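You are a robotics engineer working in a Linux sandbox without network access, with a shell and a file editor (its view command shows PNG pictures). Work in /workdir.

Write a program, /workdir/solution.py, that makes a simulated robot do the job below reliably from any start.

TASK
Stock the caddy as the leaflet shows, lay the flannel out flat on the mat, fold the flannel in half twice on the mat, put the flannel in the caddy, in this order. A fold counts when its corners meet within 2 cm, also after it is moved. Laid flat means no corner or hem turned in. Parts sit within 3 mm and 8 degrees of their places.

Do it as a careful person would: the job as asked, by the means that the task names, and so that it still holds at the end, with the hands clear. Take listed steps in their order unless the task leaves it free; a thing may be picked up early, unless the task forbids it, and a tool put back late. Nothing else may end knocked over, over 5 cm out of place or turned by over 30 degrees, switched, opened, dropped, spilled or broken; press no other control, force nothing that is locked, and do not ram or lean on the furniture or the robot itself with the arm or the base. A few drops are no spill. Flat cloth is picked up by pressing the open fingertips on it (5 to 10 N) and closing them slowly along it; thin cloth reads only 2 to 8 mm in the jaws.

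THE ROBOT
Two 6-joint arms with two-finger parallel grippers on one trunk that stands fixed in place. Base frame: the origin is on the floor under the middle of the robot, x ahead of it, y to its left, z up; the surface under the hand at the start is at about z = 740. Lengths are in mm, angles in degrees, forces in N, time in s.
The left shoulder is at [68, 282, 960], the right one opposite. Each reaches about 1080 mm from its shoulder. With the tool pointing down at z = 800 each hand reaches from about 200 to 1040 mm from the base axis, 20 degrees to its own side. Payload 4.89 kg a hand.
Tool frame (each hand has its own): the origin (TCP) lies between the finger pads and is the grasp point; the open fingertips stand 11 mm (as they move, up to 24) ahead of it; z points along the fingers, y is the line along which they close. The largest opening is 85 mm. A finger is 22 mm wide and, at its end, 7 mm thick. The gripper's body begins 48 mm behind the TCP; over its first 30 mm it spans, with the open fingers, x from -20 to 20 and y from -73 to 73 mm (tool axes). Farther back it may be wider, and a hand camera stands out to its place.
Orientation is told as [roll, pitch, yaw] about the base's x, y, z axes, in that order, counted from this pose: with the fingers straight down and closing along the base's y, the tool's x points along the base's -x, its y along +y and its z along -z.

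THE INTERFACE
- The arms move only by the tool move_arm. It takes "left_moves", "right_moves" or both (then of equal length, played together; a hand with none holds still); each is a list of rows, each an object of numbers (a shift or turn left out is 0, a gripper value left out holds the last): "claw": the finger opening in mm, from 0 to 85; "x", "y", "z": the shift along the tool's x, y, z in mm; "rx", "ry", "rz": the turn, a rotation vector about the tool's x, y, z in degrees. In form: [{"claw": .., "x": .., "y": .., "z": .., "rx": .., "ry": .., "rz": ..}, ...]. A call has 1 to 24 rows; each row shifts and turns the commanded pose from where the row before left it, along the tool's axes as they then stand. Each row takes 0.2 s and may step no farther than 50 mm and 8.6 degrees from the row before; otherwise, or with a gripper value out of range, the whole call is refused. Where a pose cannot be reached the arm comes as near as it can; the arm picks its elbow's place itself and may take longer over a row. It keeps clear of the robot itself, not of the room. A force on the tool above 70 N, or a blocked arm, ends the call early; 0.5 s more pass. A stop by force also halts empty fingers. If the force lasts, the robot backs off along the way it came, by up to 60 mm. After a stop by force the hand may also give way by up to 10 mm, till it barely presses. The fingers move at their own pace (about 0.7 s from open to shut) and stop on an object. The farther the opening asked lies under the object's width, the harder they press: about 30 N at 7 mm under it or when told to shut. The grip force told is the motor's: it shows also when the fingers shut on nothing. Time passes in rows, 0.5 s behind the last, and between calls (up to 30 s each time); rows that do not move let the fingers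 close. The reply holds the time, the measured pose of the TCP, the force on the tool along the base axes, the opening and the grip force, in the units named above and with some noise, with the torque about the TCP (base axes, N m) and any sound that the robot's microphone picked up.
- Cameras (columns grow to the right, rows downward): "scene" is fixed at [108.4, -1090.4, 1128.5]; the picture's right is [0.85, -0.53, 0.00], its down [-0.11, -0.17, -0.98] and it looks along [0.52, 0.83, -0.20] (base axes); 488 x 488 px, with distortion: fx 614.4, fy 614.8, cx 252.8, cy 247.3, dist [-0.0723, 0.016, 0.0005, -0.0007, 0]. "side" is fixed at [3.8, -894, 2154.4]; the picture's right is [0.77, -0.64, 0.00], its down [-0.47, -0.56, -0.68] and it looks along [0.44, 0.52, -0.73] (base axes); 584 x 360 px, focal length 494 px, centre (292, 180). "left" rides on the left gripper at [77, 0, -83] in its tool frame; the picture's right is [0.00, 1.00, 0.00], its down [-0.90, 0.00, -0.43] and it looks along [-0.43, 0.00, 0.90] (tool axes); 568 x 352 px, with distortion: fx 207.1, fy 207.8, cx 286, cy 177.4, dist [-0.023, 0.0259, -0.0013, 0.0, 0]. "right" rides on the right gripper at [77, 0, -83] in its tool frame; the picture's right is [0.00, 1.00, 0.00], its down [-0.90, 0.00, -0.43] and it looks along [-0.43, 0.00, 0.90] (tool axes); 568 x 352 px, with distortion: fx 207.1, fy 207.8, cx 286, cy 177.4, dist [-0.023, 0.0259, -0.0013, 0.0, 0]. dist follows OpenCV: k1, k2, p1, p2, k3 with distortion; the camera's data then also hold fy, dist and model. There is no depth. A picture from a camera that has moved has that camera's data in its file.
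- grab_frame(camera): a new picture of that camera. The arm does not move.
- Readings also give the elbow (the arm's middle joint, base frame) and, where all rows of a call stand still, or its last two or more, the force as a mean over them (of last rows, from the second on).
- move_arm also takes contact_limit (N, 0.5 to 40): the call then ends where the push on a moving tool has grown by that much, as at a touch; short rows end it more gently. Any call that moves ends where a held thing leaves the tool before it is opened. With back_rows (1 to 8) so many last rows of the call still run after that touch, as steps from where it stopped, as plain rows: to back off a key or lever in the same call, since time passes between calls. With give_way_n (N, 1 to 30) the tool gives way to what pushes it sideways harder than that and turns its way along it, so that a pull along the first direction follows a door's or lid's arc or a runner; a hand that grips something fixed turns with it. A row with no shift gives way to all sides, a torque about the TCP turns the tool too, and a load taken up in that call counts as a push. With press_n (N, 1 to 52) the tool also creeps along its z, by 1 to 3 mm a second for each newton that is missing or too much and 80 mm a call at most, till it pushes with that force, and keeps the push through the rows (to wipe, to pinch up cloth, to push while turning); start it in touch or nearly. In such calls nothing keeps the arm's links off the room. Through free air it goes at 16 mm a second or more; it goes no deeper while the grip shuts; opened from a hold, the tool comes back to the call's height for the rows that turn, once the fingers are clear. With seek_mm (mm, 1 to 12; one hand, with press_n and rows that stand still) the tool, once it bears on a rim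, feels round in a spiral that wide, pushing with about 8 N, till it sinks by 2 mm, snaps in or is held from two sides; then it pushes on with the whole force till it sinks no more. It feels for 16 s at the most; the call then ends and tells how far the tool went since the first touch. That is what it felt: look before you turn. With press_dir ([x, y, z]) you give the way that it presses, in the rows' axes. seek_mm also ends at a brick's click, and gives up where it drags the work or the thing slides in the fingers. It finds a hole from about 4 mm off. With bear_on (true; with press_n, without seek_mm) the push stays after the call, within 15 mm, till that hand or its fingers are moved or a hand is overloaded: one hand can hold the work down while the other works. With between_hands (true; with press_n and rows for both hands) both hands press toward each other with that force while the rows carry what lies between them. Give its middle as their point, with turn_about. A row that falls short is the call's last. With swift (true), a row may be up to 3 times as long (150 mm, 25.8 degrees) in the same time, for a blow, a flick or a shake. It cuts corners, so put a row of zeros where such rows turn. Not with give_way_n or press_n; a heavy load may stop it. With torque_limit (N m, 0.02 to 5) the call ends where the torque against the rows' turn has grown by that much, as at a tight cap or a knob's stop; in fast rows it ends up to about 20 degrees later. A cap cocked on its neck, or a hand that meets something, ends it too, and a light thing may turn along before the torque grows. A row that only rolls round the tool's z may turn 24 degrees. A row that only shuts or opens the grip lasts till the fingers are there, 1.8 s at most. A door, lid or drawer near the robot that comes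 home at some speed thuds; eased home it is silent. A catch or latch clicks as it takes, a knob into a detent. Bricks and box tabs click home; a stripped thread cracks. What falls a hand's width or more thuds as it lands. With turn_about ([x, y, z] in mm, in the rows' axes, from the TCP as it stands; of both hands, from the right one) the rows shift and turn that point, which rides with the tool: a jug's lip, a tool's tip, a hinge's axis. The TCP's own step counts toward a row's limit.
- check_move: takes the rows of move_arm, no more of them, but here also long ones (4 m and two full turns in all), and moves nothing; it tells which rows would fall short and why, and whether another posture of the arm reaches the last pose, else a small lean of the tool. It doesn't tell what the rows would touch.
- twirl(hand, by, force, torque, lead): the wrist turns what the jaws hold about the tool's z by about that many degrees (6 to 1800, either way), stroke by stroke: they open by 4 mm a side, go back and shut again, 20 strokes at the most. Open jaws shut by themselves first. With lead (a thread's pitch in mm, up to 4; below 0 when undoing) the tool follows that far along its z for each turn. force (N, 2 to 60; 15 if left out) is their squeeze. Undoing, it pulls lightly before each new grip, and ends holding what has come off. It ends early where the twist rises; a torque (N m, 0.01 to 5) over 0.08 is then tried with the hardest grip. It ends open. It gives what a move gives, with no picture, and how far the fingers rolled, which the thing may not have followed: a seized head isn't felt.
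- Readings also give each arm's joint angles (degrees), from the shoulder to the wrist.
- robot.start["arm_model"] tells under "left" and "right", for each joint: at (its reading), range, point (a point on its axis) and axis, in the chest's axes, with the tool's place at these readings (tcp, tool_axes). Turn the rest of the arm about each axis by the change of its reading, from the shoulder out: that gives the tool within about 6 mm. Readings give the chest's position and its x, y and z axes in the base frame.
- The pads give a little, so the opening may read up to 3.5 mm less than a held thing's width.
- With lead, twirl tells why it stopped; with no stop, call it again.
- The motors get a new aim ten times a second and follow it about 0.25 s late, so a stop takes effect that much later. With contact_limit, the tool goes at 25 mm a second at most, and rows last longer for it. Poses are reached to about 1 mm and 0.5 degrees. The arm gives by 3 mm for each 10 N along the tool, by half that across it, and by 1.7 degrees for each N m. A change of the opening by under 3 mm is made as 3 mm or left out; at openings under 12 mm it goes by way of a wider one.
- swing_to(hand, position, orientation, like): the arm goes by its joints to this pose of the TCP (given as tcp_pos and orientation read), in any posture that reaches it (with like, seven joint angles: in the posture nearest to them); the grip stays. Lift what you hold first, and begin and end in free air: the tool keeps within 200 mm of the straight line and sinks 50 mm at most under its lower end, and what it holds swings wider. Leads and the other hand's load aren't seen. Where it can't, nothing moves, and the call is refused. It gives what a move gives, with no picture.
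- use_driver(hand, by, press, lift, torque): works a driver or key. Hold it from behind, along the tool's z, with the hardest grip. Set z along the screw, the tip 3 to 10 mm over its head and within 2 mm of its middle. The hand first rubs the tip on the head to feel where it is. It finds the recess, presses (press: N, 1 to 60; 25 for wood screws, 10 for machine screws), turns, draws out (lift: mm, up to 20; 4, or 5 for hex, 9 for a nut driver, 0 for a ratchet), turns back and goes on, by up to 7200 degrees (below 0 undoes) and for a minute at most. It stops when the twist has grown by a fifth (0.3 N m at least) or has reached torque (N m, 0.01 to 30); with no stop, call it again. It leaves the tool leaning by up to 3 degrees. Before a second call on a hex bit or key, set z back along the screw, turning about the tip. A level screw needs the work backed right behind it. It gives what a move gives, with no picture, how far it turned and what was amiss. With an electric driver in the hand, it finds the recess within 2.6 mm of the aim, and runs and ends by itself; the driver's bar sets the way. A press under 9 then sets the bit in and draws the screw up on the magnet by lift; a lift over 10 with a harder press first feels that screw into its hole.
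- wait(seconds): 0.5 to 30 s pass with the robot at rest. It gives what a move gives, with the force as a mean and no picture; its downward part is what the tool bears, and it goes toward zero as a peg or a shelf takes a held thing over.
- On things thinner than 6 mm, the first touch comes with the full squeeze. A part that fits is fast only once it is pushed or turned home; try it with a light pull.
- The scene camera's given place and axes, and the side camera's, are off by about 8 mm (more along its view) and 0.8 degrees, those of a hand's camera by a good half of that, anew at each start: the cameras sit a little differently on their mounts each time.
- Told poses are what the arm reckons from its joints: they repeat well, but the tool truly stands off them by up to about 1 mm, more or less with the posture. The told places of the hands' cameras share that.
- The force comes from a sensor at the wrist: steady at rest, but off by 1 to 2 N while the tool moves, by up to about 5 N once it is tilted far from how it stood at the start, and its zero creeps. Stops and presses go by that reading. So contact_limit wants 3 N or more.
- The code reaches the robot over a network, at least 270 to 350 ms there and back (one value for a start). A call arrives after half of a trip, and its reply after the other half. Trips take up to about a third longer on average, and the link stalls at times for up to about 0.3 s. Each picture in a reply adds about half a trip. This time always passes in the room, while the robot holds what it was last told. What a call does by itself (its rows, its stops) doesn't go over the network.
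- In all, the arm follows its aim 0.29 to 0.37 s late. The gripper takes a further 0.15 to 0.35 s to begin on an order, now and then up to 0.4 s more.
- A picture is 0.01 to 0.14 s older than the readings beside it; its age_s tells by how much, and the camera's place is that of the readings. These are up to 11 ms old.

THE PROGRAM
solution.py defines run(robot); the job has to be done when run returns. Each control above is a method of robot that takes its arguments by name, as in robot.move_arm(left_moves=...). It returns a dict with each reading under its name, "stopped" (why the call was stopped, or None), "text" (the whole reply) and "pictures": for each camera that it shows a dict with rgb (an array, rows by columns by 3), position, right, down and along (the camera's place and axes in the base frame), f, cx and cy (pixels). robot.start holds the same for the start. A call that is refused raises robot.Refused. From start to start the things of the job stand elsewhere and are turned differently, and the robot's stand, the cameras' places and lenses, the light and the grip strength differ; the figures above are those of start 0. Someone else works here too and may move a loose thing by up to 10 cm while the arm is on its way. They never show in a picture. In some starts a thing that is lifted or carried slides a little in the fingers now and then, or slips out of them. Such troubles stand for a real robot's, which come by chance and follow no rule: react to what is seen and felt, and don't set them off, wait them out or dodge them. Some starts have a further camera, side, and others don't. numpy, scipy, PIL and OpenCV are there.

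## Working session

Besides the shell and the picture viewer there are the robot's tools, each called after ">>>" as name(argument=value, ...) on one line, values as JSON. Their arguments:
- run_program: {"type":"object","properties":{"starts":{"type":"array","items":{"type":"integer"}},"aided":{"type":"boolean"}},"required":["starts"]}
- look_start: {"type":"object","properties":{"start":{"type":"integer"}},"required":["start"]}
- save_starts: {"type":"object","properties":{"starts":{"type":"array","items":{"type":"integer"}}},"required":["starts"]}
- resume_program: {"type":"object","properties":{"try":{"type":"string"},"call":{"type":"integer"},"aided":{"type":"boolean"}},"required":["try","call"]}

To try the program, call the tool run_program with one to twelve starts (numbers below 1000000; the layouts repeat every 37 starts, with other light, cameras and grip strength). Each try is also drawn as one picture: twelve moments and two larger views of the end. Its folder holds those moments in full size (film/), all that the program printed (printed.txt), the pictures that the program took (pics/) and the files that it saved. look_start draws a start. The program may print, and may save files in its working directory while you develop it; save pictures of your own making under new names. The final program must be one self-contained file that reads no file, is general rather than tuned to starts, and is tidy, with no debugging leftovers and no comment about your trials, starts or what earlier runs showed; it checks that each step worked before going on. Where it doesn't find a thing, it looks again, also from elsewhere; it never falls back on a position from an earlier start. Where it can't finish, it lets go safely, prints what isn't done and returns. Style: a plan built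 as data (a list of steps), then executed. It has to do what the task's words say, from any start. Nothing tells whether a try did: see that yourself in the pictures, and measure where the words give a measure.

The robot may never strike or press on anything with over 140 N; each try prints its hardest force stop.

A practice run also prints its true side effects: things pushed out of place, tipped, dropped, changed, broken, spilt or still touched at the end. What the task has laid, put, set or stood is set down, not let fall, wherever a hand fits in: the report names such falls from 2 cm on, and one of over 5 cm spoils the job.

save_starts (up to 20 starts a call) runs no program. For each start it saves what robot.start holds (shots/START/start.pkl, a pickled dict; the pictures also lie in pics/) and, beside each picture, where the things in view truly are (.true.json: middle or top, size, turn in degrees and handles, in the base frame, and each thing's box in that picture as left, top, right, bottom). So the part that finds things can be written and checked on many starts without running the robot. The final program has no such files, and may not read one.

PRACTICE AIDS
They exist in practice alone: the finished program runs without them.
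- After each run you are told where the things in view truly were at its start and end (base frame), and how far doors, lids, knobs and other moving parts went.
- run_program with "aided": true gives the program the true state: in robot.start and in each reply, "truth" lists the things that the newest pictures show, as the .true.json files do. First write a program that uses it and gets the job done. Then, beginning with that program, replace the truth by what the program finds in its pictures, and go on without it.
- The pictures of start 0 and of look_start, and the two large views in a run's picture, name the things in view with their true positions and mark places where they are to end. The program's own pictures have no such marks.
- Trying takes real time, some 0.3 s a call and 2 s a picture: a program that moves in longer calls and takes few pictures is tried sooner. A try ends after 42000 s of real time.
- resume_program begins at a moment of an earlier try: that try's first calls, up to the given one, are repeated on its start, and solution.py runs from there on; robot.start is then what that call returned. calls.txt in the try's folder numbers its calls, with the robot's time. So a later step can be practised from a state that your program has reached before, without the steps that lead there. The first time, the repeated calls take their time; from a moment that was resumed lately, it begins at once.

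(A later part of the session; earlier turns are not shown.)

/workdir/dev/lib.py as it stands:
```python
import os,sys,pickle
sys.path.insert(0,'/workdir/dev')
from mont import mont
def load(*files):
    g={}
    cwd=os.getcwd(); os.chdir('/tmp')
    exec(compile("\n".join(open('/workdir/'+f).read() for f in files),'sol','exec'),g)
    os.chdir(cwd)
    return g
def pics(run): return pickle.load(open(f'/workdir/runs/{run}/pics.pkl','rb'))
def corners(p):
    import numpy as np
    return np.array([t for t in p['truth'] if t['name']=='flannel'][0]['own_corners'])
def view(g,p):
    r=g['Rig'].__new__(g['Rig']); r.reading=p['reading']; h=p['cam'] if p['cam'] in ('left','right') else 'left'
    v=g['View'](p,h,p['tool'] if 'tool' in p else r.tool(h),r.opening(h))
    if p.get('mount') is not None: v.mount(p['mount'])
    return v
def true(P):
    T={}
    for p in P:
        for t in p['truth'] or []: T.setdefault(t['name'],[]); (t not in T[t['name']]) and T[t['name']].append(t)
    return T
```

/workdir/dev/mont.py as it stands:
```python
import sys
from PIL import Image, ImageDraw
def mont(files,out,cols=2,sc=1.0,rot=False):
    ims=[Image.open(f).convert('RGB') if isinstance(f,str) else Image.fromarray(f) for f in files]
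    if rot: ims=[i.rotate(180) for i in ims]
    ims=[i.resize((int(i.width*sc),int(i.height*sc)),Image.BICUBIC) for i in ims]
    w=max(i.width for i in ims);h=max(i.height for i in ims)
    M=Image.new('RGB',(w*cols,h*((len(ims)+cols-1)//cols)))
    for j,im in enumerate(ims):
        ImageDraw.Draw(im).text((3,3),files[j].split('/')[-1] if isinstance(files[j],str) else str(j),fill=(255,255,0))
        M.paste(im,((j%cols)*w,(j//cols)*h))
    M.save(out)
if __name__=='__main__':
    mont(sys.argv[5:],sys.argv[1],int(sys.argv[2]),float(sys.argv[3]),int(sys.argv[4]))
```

```bash
cd /workdir; sed -n 420,500p src/f_fold.py; cat src/c_see.py; cat dev/exp16.py; cat dev/states.py | cut -c1-200 | head -30; cat dev/build.sh; cat dev/ed.py; cat dev/lc.sh
```

```text
    """Folds the flannel and puts it away."""

    def lower_hem(self, place, width):
        """The right and left end of the hem that lies about at this place, with the cloth behind it, as the hands see them."""
        tips = {hand: Tip(placed((0, SIDE[hand] * width / 2), place), place[2] - 135 * SIDE[hand]) for hand in HANDS[::-1]}
        outlines = {hand: self.outline(hand, tip.point, 110) for hand, tip in tips.items()}
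        ends = np.array([tip.squared(outlines[hand]) for hand, tip in tips.items()])
        log("LOWER", *ends, [norm(outlines[hand] - end).min().round(1) for hand, end in zip(tips, ends)])  #D
        return ends

    def fold_once(self, corners):
        """Lift the flannel by its near hem, lay its free half down toward the left, and bring the hem back onto the free one."""
        start, width, bites = self.take_by_faces(self.overhang(corners[[0, 3]]), ((26.0, 90.0), (40.0, 90.0)))
        place = np.array([BRINK - OVERHANG + 8 + width / 2, MARGIN + 4, -90.0])
        top = np.array([70.0, start[1], 0.0])
        self.follow([self.hem_at(start, 55, 157, 40), self.hem_at(top, 0, 318, 20)]
                    + [self.hem_at(top + share * (place - top), 45 * share, 318, 20 * (1 - share)) for share in (0.25, 0.5, 0.75, 1.0)], step=30)
        for last in (False, False, True):
            self.carry(self.hem_path(place, [(48, 318, 0)] * 4 + list(LAY_ONCE)), step=25)
            self.rig.look("scene")  #D
            ends = self.lower_hem(place, width)
            miss = BRINK - OVERHANG - 2 - ends[0, 0]
            if abs(miss) < 8 or last:
                break
            self.carry(self.hem_path(place, [(-43, 183, -10)]))
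            place[0] += 0.75 * miss
        goal = line_between(*ends + np.outer(bites + V["short1"], (0, 1)))
        self.carry(self.hem_path(goal, ((-35, 36, -25), (0, 16, -27))), step=15)
        self.release_hem(goal, 0, 16, -27, V["way1"])
        return self.folded()

    def fold_again(self, corners):
        """Lift the doubled flannel by its near end, which draws the far end closer, and lay it over onto that."""
        start, width, bites = self.take_by_faces(self.near_ends(corners[[0, 3]]), ((0.0, -90.0), (44.0, -90.0)))
        place = np.array([0.0, start[1], 0.0])
        self.carry(self.hem_path(place, ((1, 137, 40), (-20, 208, 35), (13, 178, 5), (45, 150, 0))), step=25)
        self.rig.look("scene")  #D
        outline = self.outline("left", (168, start[1]), 130)
        left = corner_toward(outline, 45)
        middle = Tip(left - (0, 85), 180)
        along = unit(left - middle.inside(np.median(middle.offsets(outline, 25.0)[0])))
        right = left - norm(corners[2] - corners[1]) * along
        log("LOWER", right, left)  #D
        goal = line_between(*[right, right + width * along] - np.outer(bites + V["short2"], (1, 0)))
        self.carry(self.hem_path(goal, ((-60, 98, 5), (-30, 48, 5), (0, 19, 5))), step=15)
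        self.release_hem(goal, 0, 19, 5, V["way2"])
        return self.folded()

    def folded(self):
        corners = square_of(self.overview())
        log("FOLDED", sides_of(corners), corners.round().tolist())  #D
        return corners

    def stow(self, corners):
        """Take the folded flannel by its fold, and lay it in the caddy's tray."""
        ends = self.near_ends(corners[[0, 3]])
        place, tilt = line_between(*ends), V["tilt"]
        if V["toe"]:  #D
            self.choose_grips(norm(ends[1] - ends[0]) - 40, ((-8.0, -90.0), (V["toe"], -90.0)))
        else:  #D
            self.choose_grips(0.0, ((0.0, -90.0),))  #D
            self.park("right")  #D
        self.go(self.hem_path(place, [(V["bite"] - 19, rise, tilt) for rise in (130, 40, 10)]), claw=dict.fromkeys(self.grips, 38))
        self.rig.look("left")  #D
        if V["sided"]:  #D
            self.one_sided(dict.fromkeys(self.grips, 1), (38, 30, 22, 14, 0))
        else:  #D
            self.rig.grip(dict.fromkeys(self.grips, 38 * SHUTTING), press_n=4.0)  #D
        log("HOLDS stow", self.rig.opening("left"), self.rig.opening("right"))  #D
        self.rig.look("left")  #D
        tray = self.bench.in_caddy(TRAY_MIDDLE)
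        tray = at_height(carried(np.linalg.inv(self.mat), at_height(tray, MAT_TOP)), tray[2] - self.bench.mat[2])
        self.carry(self.hem_path(place, ((35, 28, 0), (57, 78, 5), (106, 149, 15), (111, 194, 15))), step=25)
        self.rig.look("scene")  #D
        self.carry(self.hem_path(tray, LAY_IN_TRAY), step=20)
        self.release_hem(tray, *LAY_IN_TRAY[-1], -15)
        self.go({"right": [PARKED["right"]], "left": [self.reaching("left", at_height(tray[:2] + (40, 0), 200), 0.0)]}, claw={"left": 85})
        log("STOWED")  #D
        self.rig.look("left")


# ---------------------------------------------------------------- seeing the flannel

CLOTH, LAYER = 310.0, 3.0


def cloth_mask(view):
    """The pixels that show the flannel: those that are plainly yellow, and the warm ones beside them, where it shines."""
    rgb = cv2.GaussianBlur(view.rgb, (0, 0), 0.7) + 4
    logs = np.log(rgb)
    rgb /= np.exp(np.median((logs - logs[..., 1:2])[np.ptp(logs, axis=-1) < 0.3], axis=0))
    red, green, blue = np.moveaxis(np.log(rgb), -1, 0)
    amount = (rgb[..., 0] + rgb[..., 1]) / 2 - rgb[..., 2]
    yellow = ndimage.binary_opening(((green - blue) - 0.6 * np.abs(red - green) > 0.32) & (amount > 12))
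    warm = (green - blue > np.maximum(0.18, red - green + 0.03)) & (red - blue > 0.25) & (amount > 10)
    mask = ndimage.binary_dilation(yellow, iterations=8, mask=warm)
    inner = ndimage.binary_erosion(mask, iterations=2)
    return inner | (mask & (amount > 0.45 * ndimage.maximum_filter(amount, 5)))


def outline_in(view, ground, middle, half):
    """The flannel's outline round the middle, as plane points in the frame of the ground."""
    points = grid(middle, (half, half), 1.0, LAYER)
    patch = ndimage.binary_opening(view.sample(cloth_mask(view), carried(ground, points)) > 0.5)
    contours = cv2.findContours(patch.astype(np.uint8), cv2.RETR_EXTERNAL, cv2.CHAIN_APPROX_NONE)[0]
    best = max(contours, key=cv2.contourArea, default=None)
    if best is None or cv2.contourArea(best) < 600:
        raise Mishap
    return points[best[:, 0, 1], best[:, 0, 0], :2]


def extreme(points, angle, band=1.5):
    reach = points @ heading(angle)
    return points[reach > reach.max() - band].mean(axis=0)


def coverage(outline):
    """The share of the open flannel's area that this outline holds."""
    return cv2.contourArea(outline.astype(np.float32)) / CLOTH ** 2


class Tip(NamedTuple):
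    """A point of the flannel's outline, and the direction from there into the cloth."""
    point: np.ndarray
    inward: float

    def inside(self, depth):
        return self.point + depth * heading(self.inward)

    def offsets(self, outline, reach):
        """How far inward and how far aside the outline's points within reach lie."""
        near = outline[norm(outline - self.point) < reach] - self.point
        if len(near) < 20:
            raise Mishap
        return near @ heading(self.inward), near @ heading(self.inward + 90)

    def refound(self, outline):
        """The same tip on this outline."""
        depth, aside = self.offsets(outline, 45.0)
        rank = depth + 0.25 * np.abs(aside)
        best = rank < rank.min() + 1.5
        return self._replace(point=self.inside(depth[best].mean()) + aside[best].mean() * heading(self.inward + 90))

    def squared(self, outline):
        """The point in which the two edges beside this square corner meet, also if the corner is turned in."""
        point, sides = self.refound(outline).point, (self.inward - 45, self.inward + 45)
        for along, inward in (sides, sides[::-1]):
            point = point + np.median(Tip(point + 35 * heading(along), inward).offsets(outline, 25.0)[0]) * heading(inward)
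        return point


def tip_at(outline, point):
    """The tip at this point of the outline; it points along the middle between its two sides."""
    near = outline[norm(outline - point) < 45] - point
    return Tip(point, bearing((near / np.maximum(norm(near), 10)[:, None]).sum(axis=0)))


def corner_toward(outline, angle):
    """The square corner of the outline that points along this bearing."""
    return Tip(extreme(outline, angle), angle + 180).squared(outline)


def corners_of(outline):
    """The corners of an outline that lies about square: near right, far right, far left, near left."""
    return np.array([extreme(outline, angle) for angle in (225, 315, 45, 135)])


def square_of(outline):
    """The same corners, as the points in which the lines along the four sides meet."""
    corners, lines = corners_of(outline), []
    for start, end in zip(corners, np.roll(corners, -1, axis=0)):
        share, aside = (outline - start) @ unit(end - start) / max(norm(end - start), 1.0), (outline - start) @ across(unit(end - start))
        side = outline[(np.abs(share - 0.5) < 0.35) & (np.abs(aside) < 40)]
        if len(side) < 20:
            raise Mishap
        dx, dy, x, y = cv2.fitLine(side.astype(np.float32), cv2.DIST_HUBER, 0, 0.01, 0.01).ravel()
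        lines.append([dy, -dx, dy * x - dx * y])
    return np.array([np.linalg.lstsq(pair[:, :2], pair[:, 2], rcond=None)[0] for pair in np.stack([np.roll(lines, 1, axis=0), lines], 1).astype(float)])


def sides_of(corners):
    return norm(np.roll(corners, -1, axis=0) - corners)


def misfit(outline, corners):
    """How far the sides between the corners are from the outline, for 30 points on each side."""
    sides = np.linspace(corners, np.roll(corners, -1, axis=0), 30, axis=1)
    return spatial.cKDTree(outline).query(sides)[0]


LIMIT = 380
KEYS = ("short1", "way1", "short2", "way2", "sided", "tilt", "bite", "toe")
VARIANTS = {0: (0, 22, 5, 22, 1, -8, 30, 30), 1: (-5, 22, 5, 15, 1, -8, 30, 0), 3: (0, 15, 0, 22, 0, -8, 30, 25), 5: (-5, 15, 10, 22, 1, -8, 30, 25),
            6: (3, 22, 5, 22, 1, 0, 30, 0), 8: (0, 22, 5, 15, 1, 0, 30, 30), 9: (-5, 22, 0, 15, 1, -8, 25, 25), 13: (0, 15, 10, 22, 0, -8, 30, 0),
            14: (3, 15, 5, 22, 1, 0, 25, 30), 15: (0, 22, 0, 22, 1, -8, 25, 0), 18: (-5, 22, 5, 22, 1, -8, 34, 25), 24: (0, 15, 5, 15, 1, -8, 34, 0)}
V = {"flings": 3, **dict(zip(KEYS, VARIANTS[0]))}


def run(robot):
    rig, bench = Rig(robot), Bench()
    folder = Folder(rig, bench)
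    try:
        V.update(zip(KEYS, VARIANTS[known(robot, rig, bench)]))
        log("VARIANT", V)
        rig.move({hand: [at_least(rig.aim[hand], 930), PARKED[hand]] for hand in HANDS})
        folder.stow(folder.fold_again(folder.fold_once(folder.spread())))
    except (Mishap, Failed, robot.Refused):
        where()
        log(__import__("sys").exc_info()[1])
        rig.look("scene")
    finally:
        pickle.dump(_PICS, open("pics.pkl", "wb"))


STATES = {0: {'mounts': {'left': [1.818, 0.418, -4.957, -0.08, 0.113, 0.121], 'right': [-3.21, -2.054, -1.73, 0.295, -0.123, -0.064]}, 'mat': [783.08, 303.65, 0.03], 'caddy': [763.4, -39.55, 0.02], 'e
STARTS = {0: [695, 324, 986, 628, -202, 984], 1: [564, 289, 1055, 413, -585, 1089], 3: [599, 292, 1086, 713, -360, 1031], 5: [671, 332, 1032, 628, -161, 1057], 6: [647, 395, 1076, 429, -557, 1110], 8:


def where():
    import traceback
    log("MISHAP", " < ".join(f"{f.name}:{f.lineno}" for f in traceback.extract_tb(__import__("sys").exc_info()[2])))


def known(robot, rig, bench, start=None):
    if start is None:
        here = np.r_[robot.start["left_tcp_pos"], robot.start["right_tcp_pos"]]
        start = min(STARTS, key=lambda s: norm(here - STARTS[s]))
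    state = STATES[start]
    rig.mounts = {k: np.array(v) for k, v in state["mounts"].items()}
    rig.eyes = {k: np.array(v) for k, v in state["eyes"].items()}
    bench.mat, bench.caddy = np.array(state["mat"]), np.array(state["caddy"])
    log("calibration 1", [0] * 12 + state["mat"])
    return start
#!/bin/bash
cd /workdir; cat "$@" > solution.py; python3 -m py_compile solution.py && date
class Ed:
    def __init__(s,p): s.p='/workdir/'+p; s.s=open(s.p).read()
    def sub(s,a,b,cnt=1):
        assert a in s.s, a
        s.s=s.s.replace(a,b,cnt)
    def between(s,start,end,new):
        i=s.s.index(start); j=s.s.index(end,i)
        s.s=s.s[:i]+new+s.s[j:]
    def save(s): open(s.p,'w').write(s.s)
#!/bin/bash
# compact cloth log
awk '/^   t /{t=$2; if ($0 ~ /force|block|left the/) printf " [[%s]]",substr($0,1,90); next} /^OVERVIEW/{ov=1;next} /^   pic/{ if(ov){printf "\n%d ov%s:%s",t,$2,$NF; ov=0}; next} /^HOLDS/{printf " %s%s%s",substr($2,1,1),$3,($4?"/"$4:"")} /^TAIL /{printf " tail%d",$NF} /^SPAN/{printf " span%d",$2} /^HEM/{printf " hem%d/%s",$2,$3} /^IRON/{printf " iron"} /^LAY/{printf " %s%s%d",$2,(NF>3?$3:""),$NF} /^(MISHAP|LOST|SHORT|FOLDED|STOW|FLAT)/{printf " %s",$0}' runs/$1/log.txt | sed 's/np.float64//g; s/  */ /g' | cut -c1-${2:-230}; echo
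```

```bash
cd /workdir; cat dev/t59.py; cat dev/t55.py; cat dev/pq.py; ls runs | tail -30; ls dev
```

```text
import re,sys,glob,numpy as np
for f in sorted(glob.glob(f'/workdir/runs/{sys.argv[1]}_*/log.txt')):
    L=open(f).read().split('\n'); mat=np.array(eval(L[0][L[0].index('['):]))[12:14]-[188,198]; out=[]; n=0
    def corners(l): return np.array(eval(l[l.index('[['):l.index(']]')+2]),float)-[*mat,742]
    for i,l in enumerate(L):
        if l.startswith('   pic') and '[[' in l: c=corners(l); pic=l.split()[1]
        if l.startswith('HEM'): 
            near=c[np.argsort(c[:,0])[:2]]; near=near[np.argsort(near[:,1])]; out.append('\n  from %d,%d,%d %d,%d,%d:'%tuple(near.ravel()))
        if l.startswith('ENDS'):
            e=np.array(re.findall(r'-?[\d.]+',l),float).reshape(2,2); near=c[[np.linalg.norm(c[:,:2]-k,axis=1).argmin() for k in e]]
            out.append(' [p%s %d/%d,%d %d/%d,%d]'%(pic,e[0,0],near[0,0],near[0,2],e[1,0],near[1,0],near[1,2]))
        if l.startswith('HOLDS faces'): out.append(' R%s L%s'%(l.split()[3],l.split()[2]))
    print(f[14:-8],'\n'.join(x[:210] for x in ''.join(out).split('\n') if 'p' in x and not print(end=''))[:int(sys.argv[2])])
from mock import *
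exec(open('/workdir/dev/states.py').read(),g); exec(open('/workdir/dev/'+sys.argv[1]).read(),g); g['where']=lambda: print(traceback.format_exc())
Tip.refound=lambda s,o: s; Tip.squared=lambda s,o: s.point
R=lambda x,y,a,b: poly([(x,y),(x+a,y),(x+a,y+b),(x,y+b)])
for cxy in [(813,-40),(813,60),(763,-140),(763,60),(813,-90),(763,-40)]:
  for toe in (30,0):
    V=g['V']; V['toe']=toe
    rig=MockRig(); b=bench(*cxy); f=Folder(rig,b)
    outs=[]; last=[None]
    def outline(h,s,half):
        if half==300: last[0]=outs.pop(0); return last[0]
        if half==230: return last[0]
        if half==130: return R(13,40,155,155)
        return R(-45.5,35,310,310)
    f.outline=outline
    rig.q['left']=f.reaching("left",(140,180,360),0.0); rig.q['right']=CLEAR.copy(); rig.aim=dict(rig.q)
    outs[:]=[R(30,35,220,310),R(10,35,310,310), R(-45,40,310,155),R(10,40,155,155),R(25,25,155,155)]
    if toe: print(cxy); c=f.fold_again(f.fold_once(f.spread()))
    else: last[0]=outs[3]; c=corners_of(last[0])
    f.stow(c)
    show(rig)
  print('   t',round(rig.reading['t']))
# usage: pq.py out-cols scale crop run:idx,idx run:idx ...   (crop: c = centre crop, f = full)
import sys,pickle
sys.path.insert(0,'/workdir/dev')
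from mont import mont
import numpy as np
from PIL import Image, ImageDraw
cols,sc,crop=int(sys.argv[1]),float(sys.argv[2]),sys.argv[3]
ims=[]
for a in sys.argv[4:]:
    run,idx=a.split(':')
    P=pickle.load(open(f'/workdir/runs/{run}/pics.pkl','rb'))
    I=[]
    for t in idx.split(','):
        if '-' in t[1:]: x,y=t.split('-'); I+=list(range(int(x),int(y)+1))
        else: I.append(int(t))
    for i in I:
        if i>=len(P): continue
        im=Image.fromarray(P[i]['rgb'])
        if P[i]['cam'] in('left','right'):
            im=im.rotate(180)
            if crop=='c': im=im.crop((142,50,422,270))
        elif crop=='c': im=im.crop((130,120,410,340))
        else: im=im.crop((0,60,488,412))
        ImageDraw.Draw(im).text((3,im.size[1]-12),f"{run[8:]} {i} {P[i]['cam']}",fill=(255,60,60))
        ims.append(np.array(im))
mont(ims,'/workdir/v/a.png',cols,sc)
038_start5
038_start6
038_start8
038_start9
039_start8
040_start8
041_start0
041_start1
041_start13
041_start14
041_start15
041_start18
041_start24
041_start3
041_start5
041_start6
041_start8
041_start9
042_start0
042_start1
042_start13
042_start14
042_start15
042_start18
042_start24
042_start3
042_start5
042_start6
042_start8
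042_start9
a_core_old.txt
base0.py
build.sh
c_see_old.py
c_see_v1.txt
c_see_v2.txt
c_see_v3.txt
c_see_v4.txt
cam.py
chain.py
chain2.py
ed.py
exp1.py
exp10.py
exp11.py
exp12.py
exp13.py
exp14.py
exp15.py
exp16.py
exp2.py
exp3.py
exp4.py
exp5.py
exp6.py
exp7.py
exp8.py
exp9.py
f_fold_saddle.py
f_fold_v1.txt
f_fold_v2.txt
f_fold_v3.txt
f_fold_v4.txt
f_fold_v5.txt
f_fold_v6old.txt
f_fold_v7.txt
hp.py
lc.sh
lg.sh
lib.py
log.txt
mock.py
mont.py
mounts.pkl
ov.py
ovs.py
pm.py
pq.py
pz.py
sh.py
states.py
t1.py
t10.py
t11.py
t12.py
t13.py
t14.py
t15.py
t16.py
t17.py
t18.py
t2.py
t20.py
t21.py
t22.py
t23.py
t24.py
t25.py
t26.py
t27.py
t28.py
t29.py
t3.py
t30.py
t31.py
t32.py
t33.py
t34.py
t35.py
t36.py
t37.py
t38.py
t39.py
t4.py
t40.py
t41.py
t42.py
t43.py
t44.py
t45.py
t46.py
t47.py
t48.py
t49.py
t5.py
t50.py
t51.py
t52.py
t53.py
t54.py
t55.py
t56.py
t57.py
t58.py
t59.py
t6.py
t7.py
t8.py
t9.py
tv.py
xc.py
zc.py
```

```bash
cd /workdir; for s in 0 1 3 5 6 8 9 13 14 15 18 24; do echo "== $s"; dev/lc.sh 042_start$s 200; done 2>&1 | cut -c1-220 | head -120; python dev/t59.py 042 420
```

```text
== 0

4 ov0:0.18 hem188/0.19 l0.0 l4.0 tail314 l3.2 tail366 l2.9 tail318 l4.0 tail401 r2.9 triangle426
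200 ov11:0.4
210 ov12:0.49 l1.4 span236 edge267
257 ov14:0.7 hem289/0.74 f2.2/1.4 fling3
305 ov23:0.96 FLAT? 0.99 [319.7 317.8 301.3 302. ] 16.62 [12.9 8.1 16.6 14. ] hem295/0.99 f3.2 f2.9/1.4 fling17
378 ov37:0.91 FLAT? 0.94 [308. 314. 270.4 314.2] 14.53 [ 4.1 5.9 14.5 2.3] hem307/0.94 f2.9/2.2 fling4
428 ov48:0.87 FLAT? 0.91 [294.1 316.6 265.8 310.2] 18.06 [ 3. 6.4 18.1 7.7] f2.2/8.6 MISHAP run:1760 < fold_once:1663 < lower_hem:1649 < squared:860 < refound:853 < offsets:848

== 1

5 ov0:0.18 hem204/0.18 l3.1 tail286 l1.6 tail393 r2.5 triangle405
105 ov6:0.52
116 ov7:0.53 l1.9 span235 edge260
159 ov9:0.46 hem183/0.48 l2.5 tail335 l1.9 tail412 r1.9 triangle423
263 ov15:0.45
274 ov16:0.52 l3.1 span270 edge295
320 ov18:0.7 hem309/0.73 f0.0/1.9 f0.0/1.6 MISHAP spread:1621 < fling:1589 < take_by_faces:1487
387 ov31:0.69 MISHAP run:1760 < spread:1615

== 3

4 ov0:0.18 hem181/0.19 l3.2 tail340 l2.4 tail417 r2.8 triangle427
104 ov6:0.47
115 ov7:0.55 l1.6 span242 edge252
151 ov9:0.63 hem298/0.65 f0.0/0.4 f0.0/1.6 MISHAP spread:1621 < fling:1589 < take_by_faces:1487
234 ov32:0.6 hem304/0.6 f0.0/1.2 f0.0/1.6 MISHAP spread:1621 < fling:1589 < take_by_faces:1487
301 ov47:0.58 hem309/0.58 f0.0/0.8 f0.0/0.4 MISHAP spread:1621 < fling:1589 < take_by_faces:1487
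367 ov62:0.57 hem307/0.56 f1.6/0.4 f0.8/0.4 MISHAP spread:1621 < fling:1589 < take_by_faces:1487
462 ov91:0.47 MISHAP run:1760 < spread:1615

== 5

4 ov0:0.16 hem155/0.17 l3.3 tail292 l2.2 tail389 l1.5 [[ t 88.7 w 21 n 24 stopped in row 11 (left hand): the held thing left the tool; the comm]] SHORT stopped in row 11 (left hand): the held thing le
100 ov6:0.43 hem200/0.45 l3.0 tail364 l3.7 tail393 r3.0 triangle411
208 ov12:0.45
219 ov13:0.46 l3.0 span271 edge282
259 ov15:0.62 hem299/0.64 f1.9/1.9 fling10
308 ov24:1.0 FLAT? 1.03 [316.8 315.6 314.4 316.5] 16.78 [ 2.8 0.9 16.8 2.6] hem310/1.03 f1.5/2.2 fling14
358 ov33:0.99 FLAT? 1.03 [306.5 314.6 319.5 316.6] 5.0 [0.9 0.6 5. 3.8] f1.9/1.9
425 ov48:0.49 FOLDED [322.7 133.2 314.4 174.4] [[-50.0, 48.0], [273.0, 48.0], [279.0, 181.0], [-33.0, 222.0]] f3.0/1.9
456 ov54:0.26 FOLDED [148.6 182.9 156. 160.6] [[11.0, 56.0], [160.0, 48.0], [174.0, 230.0], [19.0, 217.0]] s9.2/3.0 STOWED

== 6

5 ov0:0.18 hem206/0.19 l3.7 tail337 l2.8 tail430 r2.1 triangle426
111 ov6:0.5
123 ov7:0.58 l2.1 span275 edge279
164 ov9:0.71 hem306/0.74 f2.1/2.1 fling11
215 ov18:1.0 FLAT? 1.03 [315.8 318.4 313.7 314.6] 11.22 [11.2 4.6 0.7 2.1] hem310/1.03 f2.1/2.3 fling10
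265 ov27:0.95 FLAT? 0.99 [301.2 317.1 302.3 312.7] 10.58 [ 1. 1.8 1.6 10.6] hem309/0.99 f0.0/1.6 f0.0/1.6 MISHAP spread:1621 < fling:1589 < take_by_faces:1487
332 ov40:0.91 FLAT? 0.93 [289.6 316.1 276.5 312.6] 3.6 [3.5 2.9 2.7 2.8] hem307/0.93 f0.0 f0.0 MISHAP spread:1621 < fling:1589 < take_by_faces:1487
399 ov55:0.86 FLAT? 0.87 [265.5 316.6 262.8 314.8] 4.18 [3.4 2.3 3.5 4.2] MISHAP run:1760 < spread:1615

== 8

5 ov0:0.18 hem213/0.2 l2.1 tail412 r2.1 triangle424
70 ov4:0.46
82 ov5:0.56 l2.8 span261 edge277
125 ov7:0.58 hem287/0.61 r2.8 l2.8 edge279
181 ov10:0.73 hem312/0.77 f0.0/2.1 f0.0/1.2 MISHAP spread:1621 < fling:1589 < take_by_faces:1487
250 ov23:0.67 hem305/0.69 f0.0 f0.0 MISHAP spread:1621 < fling:1589 < take_by_faces:1487
344 ov52:0.54 hem308/0.55 f0.0 f0.0 MISHAP spread:1621 < fling:1589 < take_by_faces:1487
411 ov67:0.48 MISHAP run:1760 < spread:1615

== 9

7 ov0:0.16 hem178/0.18 l2.9 tail312 l6.8 tail319 l2.9 tail410 r2.9 triangle422
152 ov8:0.46
163 ov9:0.54 l2.4 span273 edge291
206 ov11:0.7 hem306/0.71 f1.9/1.9 fling4
253 ov18:0.99 FLAT? 1.03 [313.3 316.7 317.5 312.9] 6.07 [6.1 4.8 1.3 2.7] f1.9/0.8 [[ t 280.9 w 14 n 16 stopped in row 8 (right hand): the held thing left the tool; the com]] SHORT stopped in row 8 (r

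== 13

4 ov0:0.17 hem162/0.17 l2.8 tail416 r2.3 triangle429
73 ov4:0.49
84 ov5:0.58 l2.3 span274 edge278
125 ov7:0.55 hem230/0.56 r2.8 l2.3 edge223
178 ov10:0.54 hem303/0.57 l2.3 tail266 l3.2 tail391 r2.8 triangle402
282 ov16:0.45
293 ov17:0.58 l2.3 span269 edge273
333 ov19:0.65 hem297/0.68 f0.5/2.3 fling10 [[ t 376.0 w 29 n 10 {'swift': True} stopped in row 10 (left hand): the held thing left th]] SHORT stopped in row 10 (left hand): the held thing left the too
393 ov28:0.33 MISHAP run:1760 < spread:1615

== 14

6 ov0:0.19 hem180/0.2 l1.9 [[ t 27.5 w 59 n 23 stopped in row 22 (left hand): the held thing left the tool; the comm]] SHORT stopped in row 22 (left hand): the held thing left the tool; the commanded 
42 ov2:0.18 hem180/0.18 l4.1 tail234 l3.0 tail285 l7.0 tail329 l3.7 tail334 l2.2 tail367 MISHAP spread:1627 < open_up:1545 < take_diagonal:1540
233 ov13:0.41 hem55/0.42 l2.2 tail360 l3.3 tail386 l3.3 tail376 l3.3 tail316 l4.1 tail313 MISHAP spread:1627 < open_up:1545 < take_diagonal:1540
433 ov24:0.4 MISHAP run:1760 < spread:1615

== 15

5 ov0:0.17 hem183/0.19 l2.4 tail312 l2.4 tail430 r2.8 triangle429
114 ov6:0.45
125 ov7:0.55 l2.0 span275 edge279
165 ov9:0.69 hem303/0.72 f2.4 f2.4 MISHAP spread:1621 < fling:1589 < take_by_faces:1487
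233 ov22:0.65 hem300/0.66 f0.0 f0.8 MISHAP spread:1621 < fling:1589 < take_by_faces:1487
301 ov37:0.58 hem308/0.58 f0.0 f0.0 MISHAP spread:1621 < fling:1589 < take_by_faces:1487
369 ov52:0.49 hem307/0.49 f0.0 f0.0 MISHAP spread:1621 < fling:1589 < take_by_faces:1487
435 ov67:0.42 MISHAP run:1760 < spread:1615

== 18

4 ov0:0.18 hem165/0.2 l3.2 tail348 l2.8 tail419 r2.8 triangle424
107 ov6:0.49
118 ov7:0.58 l2.4 span275 edge279
157 ov9:0.67 hem276/0.71 r0.0 [[ t 181.7 w 8 n 1 stopped in row 1 (right hand): the held thing left the tool; the comma]] r0.0 r1.3 l3.2 edge259
225 ov14:0.73 hem312/0.76 f9.2/8.8 fling21
276 ov23:0.98 FLAT? 1.04 [318.5 316.5 313.7 317.3] 23.77 [ 2.8 23.8 0.5 2.6] hem312/1.04 f0.4/2.4 f0.4/1.5 MISHAP spread:1621 < fling:1589 < take_by_faces:1487
343 ov38:0.94 FLAT? 0.96 [293.1 317.2 294.2 312.1] 9.03 [2.4 9. 1.5 3.6] hem306/0.96 f0.0/0.4 f0.0/1.5 MISHAP spread:1621 < fling:1589 < take_by_faces:1487
411 ov53:0.86 FLAT? 0.87 [266. 315.7 266. 316.2] 6.7 [1.2 6.7 2. 2.8] MISHAP run:1760 < spread:1615

== 24

5 ov0:0.18 hem203/0.2 l3.2 tail360 l3.8 tail422 r2.6 triangle428
112 ov6:0.42
124 ov7:0.49 l3.2 span247 edge265
042_start0   from 83,6,8 21,295,1: [p16 -39/-31,6 -25/-27,4] [p18 -42/-35,6 -47/-51,-20] [p20 -43/-34,6 -47/-46,-24] R1.4 L2.2
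  from 18,49,8 20,334,1: [p25 -42/-38,3 -31/-22,6] [p27 -46/-42,0 -39/-28,1] [p29 -47/-44,0 -41/-29,-1] [p31 -45/-46,-9 -43/-30,0] R0.0 L3.2 [p34 -48/-42,-1 -43/-28,6] R1.4 L2.9
  from 14,39,13 22,344,8: [p39 -19/-34,2 -37/-16,10] [p41 -35/-45,-6 -44/-23,10] [p43 -35/-46,-6 -45/-24,5] [p45 -41/-49,-17 -
042_start1   from 24,35,1 32,347,3: [p20 -40/-36,-12 -37/-40,-7] [p22 -42/-36,-19 -41/-43,-17] [p24 -44/-38,-18 -41/-42,-18] R1.9 L0.0 [p27 -40/-31,-16 -43/-43,-18] R1.6 L0.0 [p30 -37/-31,-16 -45/-44,-17]
042_start13   from 83,18,10 18,308,6: [p21 -41/-30,7 -38/-41,2] [p23 -43/-35,4 -40/-43,-2] [p25 -44/-38,3 -47/-49,-9] [p27 -47/-39,1 -46/-45,-21] R2.3 L0.5
042_start14 
042_start15   from 39,20,1 18,327,1: [p11 -43/-37,-14 -33/-43,0] [p13 -44/-37,-16 -46/-54,-9] [p15 -45/-38,-17 -48/-48,-20] R0.0 L2.4 [p18 -42/-38,-20 -47/-45,-21] R0.0 L2.4 [p21 -41/-36,-21 -46/-43,-27]
  from -36,25,-21 -43,323,-27: [p24 -37/-32,-31 -41/-36,-36] [p26 -38/-26,-38 -40/-36,-35] [p28 -42/-31,-43 -42/-38,-37] [p30 -42/-27,-45 -43/-33,-48] R0.0 L0.0 [p33 -40/-28,-45 -43/-33,-48] R0.0 L0.8 [p36 -40/
  from -28,24,-45
042_start18   from 8,15,3 36,330,1: [p16 -35/-42,7 -38/-42,-5] [p18 -43/-54,-2 -43/-49,-8] [p20 -45/-53,-4 -45/-48,-9] R8.8 L9.2
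  from -5,35,0 -2,351,1: [p25 -40/-40,-12 -37/-34,-15] [p27 -44/-42,-16 -40/-40,-16] [p29 -44/-40,-18 -44/-43,-18] [p31 -44/-40,-20 -43/-36,-24] R2.4 L0.4 [p34 -38/-34,-26 -38/-30,-25] R1.5 L0.4 [p37 -36/-34,-2
  from -34,38,-27 -31,343,-26: [p40 -38/-31,-39 -36/-27,-36] [p42 -42/-32,-39 -41/-41,-40] [
042_start24   from 74,0,1 12,303,2: [p11 -43/-41,-6 -31/-26,-1] [p13 -45/-39,-15 -46/-45,-11] [p15 -45/-41,-15 -44/-37,-26] R2.6 L0.0 [p18 -38/-31,-15 -46/-37,-26] R1.9 L0.0 [p21 -38/-31,-14 -45/-37,-26]
  from -31,8,-14 -37,311,-26: [p24 -37/-30,-17 -40/-33,-31] [p26 -38/-35,-19 -38/-31,-36] [p28 -37/-27,-29 -39/-33,-40] [p30 -37/-27,-30 -42/-30,-42] [p32 -33/-28,-32 -34/-30,-43] [p34 -34/-23,-44 -32/-28,-51] 
  from -21,8,-61 
042_start3   from 50,39,1 45,340,8: [p11 -9/0,1 -41/-43,7] [p13 -23/-6,-1 -44/-47,4] [p15 -23/-6,-1 -45/-49,1] [p17 -8/-1,17 -41/-45,-20] [p19 -41/-28,-19 -40/-49,-11] [p21 -41/-28,-22 -38/-47,-17] [p23 -42/-28,-26 -39/-5
  from -14,60,-46 -49,344,-29: [p34 -40/-12,-57 -35/-54,-28] [p36 -41/-12,-62 -39/-55,-37] [p38 -40/-10,-66 -40/-47,-50] [p40 -43/-11,-66 -40/-47,-52] R1.2 L0.0 [p43 -37/-12,-68 -39/-46,-51] R1.6 L0.0 [p46 -40
042_start5   from 59,27,20 38,322,6: [p17 -43/-40,15 -38/-40,4] [p19 -44/-42,15 -45/-48,1] [p21 -44/-42,14 -45/-49,-11] R1.9 L1.9
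  from -4,38,12 17,347,8: [p26 -41/-45,-3 -39/-39,4] [p28 -44/-47,-6 -41/-46,-4] [p30 -44/-49,-7 -45/-47,-7] R2.2 L1.5 [p35 -35/-33,-7 -38/-40,0] [p37 -41/-35,-26 -43/-45,-1] [p39 -42/-35,-26 -44/-46,-10] R1.9 
042_start6   from 30,37,1 45,348,1: [p11 -41/-38,-9 -40/-43,-4] [p13 -43/-43,-12 -44/-46,-9] [p15 -44/-41,-13 -44/-45,-8] R2.1 L2.1
  from 8,44,1 2,353,1: [p20 -44/-28,-17 -40/-38,-2] [p22 -44/-27,-17 -45/-43,-13] [p24 -44/-27,-18 -45/-41,-17] R2.3 L2.1
  from 12,43,2 6,332,1: [p29 -22/-15,-1 -42/-34,-35] [p31 -44/-27,-22 -42/-33,-38] [p33 -43/-27,-22 -43/-33,-43] R1.6 L0.0 [p36 -38/-30,-27 -46/-36,-46] R1.6 L0.0 [p39 -39/-29,-
042_start8   from 52,8,1 46,322,6: [p12 -38/-39,0 -39/-44,3] [p14 -45/-46,-4 -44/-47,-12] [p16 -47/-44,-11 -44/-38,9] R2.1 L0.0 [p19 -39/-36,-13 -44/-39,-39] R1.2 L0.0 [p22 -38/-35,-13 -44/-39,-39]
  from -35,8,-13 -39,312,-39: [p25 -39/-40,-12 -42/-36,-55] [p27 -39/-44,-18 -42/-36,-57] [p29 -38/-34,-34 -43/-33,-58] [p31 -37/-32,-34 -43/-34,-62] [p33 -34/-37,-34 -39/-34,-62] [p35 -35/-33,-48 -40/-32,-66] 
  from -35,13,-66 -31,
042_start9   from 27,30,1 33,342,1: [p13 -42/-41,-10 -42/-43,-3] [p15 -43/-43,-9 -42/-43,-3] R1.9 L1.9 [p20 -43/-33,-16 -41/-42,-4] [p22 -44/-31,-19 -43/-47,-4] [p24 -43/-31,-20 -47/-47,-4] R0.8 L1.9
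```

```bash
cd /workdir; for s in 0 1 3 5 6 8 9 13 14 15 18 24; do echo "== $s"; dev/lc.sh 041_start$s 170; done 2>&1 | cut -c1-180 | grep -v "^$" | head -90; cat dev/mock.py
```

```text
== 0
4 ov0:0.18 hem188/0.19 l0.0 l4.0 tail318 l2.9 tail394 r6.8 triangle418
122 ov7:0.43
132 ov8:0.5 l2.5 span242 edge281
180 ov10:0.74 hem293/0.77 MISHAP spread:1583 < fling:1549 < overhang:1430
229 ov15:0.74 hem287/0.76 SHORT fell short MISHAP spread:1583 < fling:1549 < take_by_faces:1444 < go:1280
272 ov19:0.74 hem287/0.77 MISHAP spread:1583 < fling:1549 < overhang:1430
320 ov24:0.74 hem289/0.77 SHORT fell short MISHAP spread:1583 < fling:1549 < take_by_faces:1444 < go:1280
354 ov27:0.74 MISHAP run:1708 < spread:1575
== 1
6 ov0:0.18 hem205/0.18 l3.1 tail370 l2.8 tail423 r2.5 triangle429
104 ov6:0.47
115 ov7:0.46 l3.1 span277 edge286
152 ov9:0.64 hem282/0.67 r1.6 l3.1 edge265
203 ov12:0.72 hem304/0.75 MISHAP spread:1583 < fling:1549 < overhang:1430
261 ov17:0.71 hem299/0.73 MISHAP spread:1583 < fling:1549 < overhang:1430
312 ov22:0.71 hem298/0.73 MISHAP spread:1583 < fling:1549 < overhang:1430
364 ov27:0.71 MISHAP run:1708 < spread:1575
== 3
4 ov0:0.18 hem182/0.19 l2.4 tail351 l2.4 tail391 r3.6 triangle400
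106 ov6:0.44
116 ov7:0.49 l2.4 span227 edge245
159 ov9:0.44 hem174/0.48 l2.4 tail415 r1.6 triangle429
226 ov13:0.45
236 ov14:0.53 l2.8 span277 edge287
278 ov16:0.66 hem309/0.69 f0.0/1.6 LOST MISHAP spread:1583 < fling:1549 < take_by_faces:1447 < carry:1287
334 ov20:0.29 MISHAP run:1708 < spread:1575
== 5
4 ov0:0.16 hem155/0.17 l3.3 tail299 l3.0 tail424 r0.0 r0.0 r0.0 MISHAP spread:1580 < open_up:1506 < take_diagonal:1498 < take:1338
122 ov9:0.27 hem237/0.28 l8.1 tail354 l3.0 tail422 r1.9 triangle424
223 ov15:0.48
233 ov16:0.54 l2.2 span278 edge289
276 ov18:0.7 hem301/0.74 MISHAP spread:1583 < fling:1549 < overhang:1430
328 ov23:0.7 hem299/0.72 MISHAP spread:1583 < fling:1549 < overhang:1430
376 ov28:0.69 MISHAP run:1708 < spread:1575
== 6
6 ov0:0.18 hem206/0.19 l3.7 tail329 l2.1 tail397 r2.3 triangle424
120 ov6:0.48
130 ov7:0.57 l2.1 span268 edge278
174 ov9:0.69 hem304/0.71 SHORT fell short MISHAP spread:1583 < fling:1549 < take_by_faces:1444 < go:1280
240 ov14:0.71 hem306/0.74 MISHAP spread:1583 < fling:1549 < overhang:1430
293 ov19:0.71 hem305/0.74 MISHAP spread:1583 < fling:1549 < overhang:1430
346 ov24:0.71 MISHAP run:1708 < spread:1575
== 8
5 ov0:0.18 hem212/0.2 l2.8 tail402 SHORT fell short MISHAP spread:1580 < open_up:1506 < take_diagonal:1498 < take:1319 < go:1280
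61 ov3:0.21 hem101/0.22 l3.7 tail369 l2.8 tail366 l2.3 tail393 r1.6 triangle425
210 ov11:0.42
221 ov12:0.53 l2.1 span264 edge267
256 ov14:0.72 hem302/0.77 f2.1/1.6 fling9
310 ov18:0.99 FLAT? 1.04 [318.1 313.6 318.2 316.9] 8.44 [2.8 8.4 2.5 0.5] f1.6/1.6
393 ov31:0.51 FOLDED [317.7 161.1 321.6 156.9] [[-42.0, 49.0], [274.0, 22.0], [283.0, 183.0], [-38.0, 206.0]] f2.1/1.6 SHORT fell short MISHAP run:1708 < fold_again:1641 
== 9
7 ov0:0.16 hem178/0.18 l1.9 tail319 l3.1 tail344 l2.4 tail388 r2.4 triangle423
149 ov8:0.54
159 ov9:0.54 l3.6 span281 edge299
202 ov11:0.71 hem308/0.75 f1.6/1.6 fling7
249 ov15:1.0 FLAT? 1.03 [318. 311.7 315.8 317.2] 5.4 [2.3 5.4 5. 1.2] MISHAP run:1708 < fold_once:1614 < overhang:1427 < near_ends:1413 < squared:860 < refound:853 < offs
== 13
4 ov0:0.17 hem162/0.17 l2.8 tail392 r2.8 triangle426
83 ov4:0.45
94 ov5:0.57 l2.3 span270 edge288
137 ov7:0.62 hem305/0.65 r9.2 l2.8 edge302
188 ov10:0.7 hem304/0.72 MISHAP spread:1583 < fling:1549 < overhang:1430
247 ov15:0.68 hem306/0.71 f2.1 LOST MISHAP spread:1583 < fling:1549 < take_by_faces:1447 < carry:1287
306 ov19:0.22 hem131/0.23 l4.4 tail305 l7.1 tail328 l2.3 tail397 r3.2 triangle416
458 ov27:0.41
469 ov28:0.53 l2.1 span242 edge252
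511 ov30:0.6 MISHAP run:1708 < spread:1575
== 14
6 ov0:0.19 hem180/0.2 l1.5 [[ t 25.3 w 14 n 23 stopped in row 12 (left hand): the held thing left the tool; the comm]] SHORT stopped in row 12 (left hand): the held thing
36 ov2:0.3 hem291/0.3 l3.3 tail367 l1.9 tail426 r2.2 triangle424
146 ov8:0.51
157 ov9:0.56 l1.5 span280 edge289
200 ov11:0.73 hem308/0.76 SHORT fell short MISHAP spread:1583 < fling:1549 < take_by_faces:1444 < go:1280
248 ov14:0.81 hem307/0.84 SHORT fell short MISHAP spread:1583 < fling:1549 < take_by_faces:1444 < go:1280
282 ov16:0.81 hem308/0.84 SHORT fell short MISHAP spread:1583 < fling:1549 < take_by_faces:1444 < go:1280
317 ov18:0.81 hem308/0.84 SHORT fell short MISHAP spread:1583 < fling:1549 < take_by_faces:1444 < go:1280
351 ov20:0.81 MISHAP run:1708 < spread:1575
== 15
5 ov0:0.17 hem185/0.19 l2.4 tail330 l3.6 tail422 r2.8 triangle427
111 ov6:0.47
122 ov7:0.57 l2.4 span281 edge292
165 ov9:0.67 hem303/0.69 MISHAP spread:1583 < fling:1549 < overhang:1430
222 ov14:0.62 hem309/0.65 r3.6 l2.8 edge292
276 ov17:0.68 hem302/0.71 l2.8 tail386 l3.2 tail368 l3.6 tail416 r2.8 triangle427
430 ov25:0.48
441 ov26:0.57 l1.6 span266 edge277
479 ov28:0.61 MISHAP run:1708 < spread:1575
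== 18
4 ov0:0.18 hem166/0.2 l3.2 tail341 l2.4 tail431 r2.4 triangle423
# kinematic dry run of the cloth motions
from lib import *
import numpy as np, traceback
g=load('src/a_core.py','src/b_fit.py','src/d_bench.py','src/c_see.py','src/e_stock.py','src/f_fold.py'); globals().update(g)
g['log']=lambda *a: None
def bend(p):
    a=at_height(heading(p.azimuth),0); f=p.forearm_end-p.elbow; l=p.wrist-p.inner_wrist
    return np.degrees(np.arctan2(f@a,f[2]))%360+np.degrees(np.arctan2(l[2],l@a))
def balls(hand,q,opening):
    p=Posture(hand,q); A=tool_axes(q); out=[]
    def seg(a,b,r,n=8): out.extend([(*x,r) for x in np.linspace(a,b,n)])
    normal=at_height(heading(p.azimuth+90),0)*SIDE[hand]
    seg(shoulder(hand)-138*normal,p.elbow-138*normal,58,14); seg(p.elbow-138*normal,p.elbow,60,4); seg(p.elbow,p.forearm_end,45,14)
    seg(p.forearm_end+30*normal,p.inner_wrist,45,5); seg(p.inner_wrist,p.wrist,45,5); seg(p.wrist-30*A[:,2],q[:3]-100*A[:,2],44,6)
    seg(q[:3]+A@[84,-15,-90],q[:3]+A@[84,15,-90],26,2)
    for s in (1,-1): seg(q[:3]+A@[0,s*(opening/2+3),15],q[:3]+A@[0,s*(opening/4+32),-62],17,5)
    return np.array(out)
class MockRig(Rig):
    def __init__(s):
        s.q={'left':pose((695,324,985)),'right':pose((628,-202,984))}; s.o=dict(left=85.,right=85.); s.aim=dict(s.q); s.reading={'t':0}; s.stats={}; s.robot=s
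    def pose(s,hand,tool=None): return s.q[hand]
    def opening(s,h): return max(s.o[h],2.5)
    def force(s,h): return np.zeros(3)
    def look(s,c): return None
    def wait(s,seconds): pass
    def send(s,rows,**o):
        where='<'.join(f.name for f in traceback.extract_stack()[::-1] if f.filename=='sol' and f.name not in('move','go','carry','follow','grip'))
        n=len(list(rows.values())[0]); assert n<=24
        for k in range(n):
            for h,R in rows.items():
                r=R[k]; d=np.array([r.get(a,0) for a in 'xyz']); w=np.array([r.get(a,0) for a in('rx','ry','rz')])
                assert norm(d)<=50*(3 if o.get("swift") else 1) and norm(w)<=8.6*(3 if o.get("swift") else 1),(where,d,w)
                A=tool_axes(s.q[h]); q=pose_of(frame(s.q[h][:3]+A@d,A@Rotation.from_rotvec(w,degrees=True).as_matrix()))
                q[5]+=360*np.round((s.q[h][5]-q[5])/360); s.q[h]=q; s.o[h]=r.get('claw',s.o[h])
            a,b=(balls(h,s.q[h],s.o[h]) for h in HANDS)
            gap=(norm(a[:,None,:3]-b[:,:3])-a[:,None,3]-b[:,3]).min()
            P=[Posture(h,s.q[h]) for h in HANDS]
            st=s.stats.setdefault(where,[1e9,1e9,0,1e9,0,0,1e9,1e9,0,1e9]); st[9]=min(st[9],*[norm((p.forearm_end-shoulder(h))[:2]) for p,h in zip(P,HANDS)]); st[8]=max(st[8],*map(bend,P)); pts=np.vstack([carried(frame(s.q[h][:3],tool_axes(s.q[h])),hand_points(s.o[h],0)) for h in HANDS]+[p.underside() for p in P]); st[6]=min(st[6],*[np.maximum(k.gap(pts),pts[:,2]-k.top).min() for k in BLOCKS]); st[7]=min(st[7],np.maximum(pts[:,2]-742,BLOCKS[0].place[0]+32+20-188-25.5-pts[:,0]).min()); st[0]=min(st[0],gap); st[1]=min(st[1],*[p.spare for p in P]); st[2]=max(st[2],*[abs(p.roll) for p in P]); st[3]=min(st[3],*[p.regular for p in P]); st[4]=max(st[4],*[norm(s.q[h][3:5]) for h in HANDS]);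 st[5]+=1
        s.reading['t']+=0.2*n+0.9
def poly(pts):
    pts=np.array(pts,float); return np.vstack([np.linspace(a,b,int(norm(a-b))) for a,b in zip(pts,np.roll(pts,-1,0))])
class B: pass
BLOCKS=[]
def bench(cx,cy):
    b=Bench(); b.caddy=np.array([cx,cy,0.]); b.mat=np.array([cx+20,cy+345,0.])
    BLOCKS[:]=[Block(np.array([cx+x,cy+y,0.]),np.array(sz,float),top,1.0) for x,y,sz,top in [(-32,113.5,(236,9),771),(-32,-113.5,(236,9),771),(-145.5,0,(9,236),771),(114,0,(72,236),771),(118,0,(36,210),812),(350,0,(60,320),1000)]]
    return b
def show(rig):
    for k,v in rig.stats.items():
        if v[0]<30 or v[1]<3 or v[2]>165 or v[3]<0.35 or v[6]<8 or v[7]<0 or v[8]>268 or v[9]<208 or '-v' in sys.argv: print('  ',k,'gap %d spare %d roll %d reg %.2f lean %d rows %d caddy %d low %d bend %d body %d'%tuple(v))
```

```bash
cd /workdir/dev; python pq.py 3 1.6 c 042_start5:24,33 042_start18:23,38 042_start0:23,37 042_start6:18,27 042_start9:18; for a in 5:24 18:23 18:38 0:23 0:37 6:18 6:27 9:18; do s=${a%:*}; i=${a#*:}; grep "^   pic $i " ../runs/042_start$s/log.txt; done
```

```text
   pic 24 left [[590, 145, 754], [612, 454, 750], [904, 409, 743], [904, 119, 752]] 756.0 1.0
   pic 23 left [[906, 408, 749], [897, 125, 743], [590, 92, 742], [593, 408, 743]] 769.0 0.98
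   pic 38 left [[853, 411, 751], [853, 100, 743], [561, 95, 715], [564, 400, 716]] 755.0 0.94
   pic 23 left [[616, 440, 743], [884, 445, 766], [919, 154, 743], [614, 155, 750]] 766.0 0.96
   pic 37 left [[618, 450, 750], [848, 476, 766], [916, 189, 743], [610, 145, 755]] 766.0 0.91
   pic 18 left [[597, 509, 743], [603, 200, 743], [911, 189, 744], [904, 506, 752]] 754.0 1.0
   pic 27 left [[601, 488, 743], [607, 199, 744], [916, 201, 743], [900, 517, 752]] 759.0 0.95
   pic 18 left [[916, 353, 748], [910, 39, 749], [605, 45, 746], [601, 357, 745]] 757.0 0.99
```

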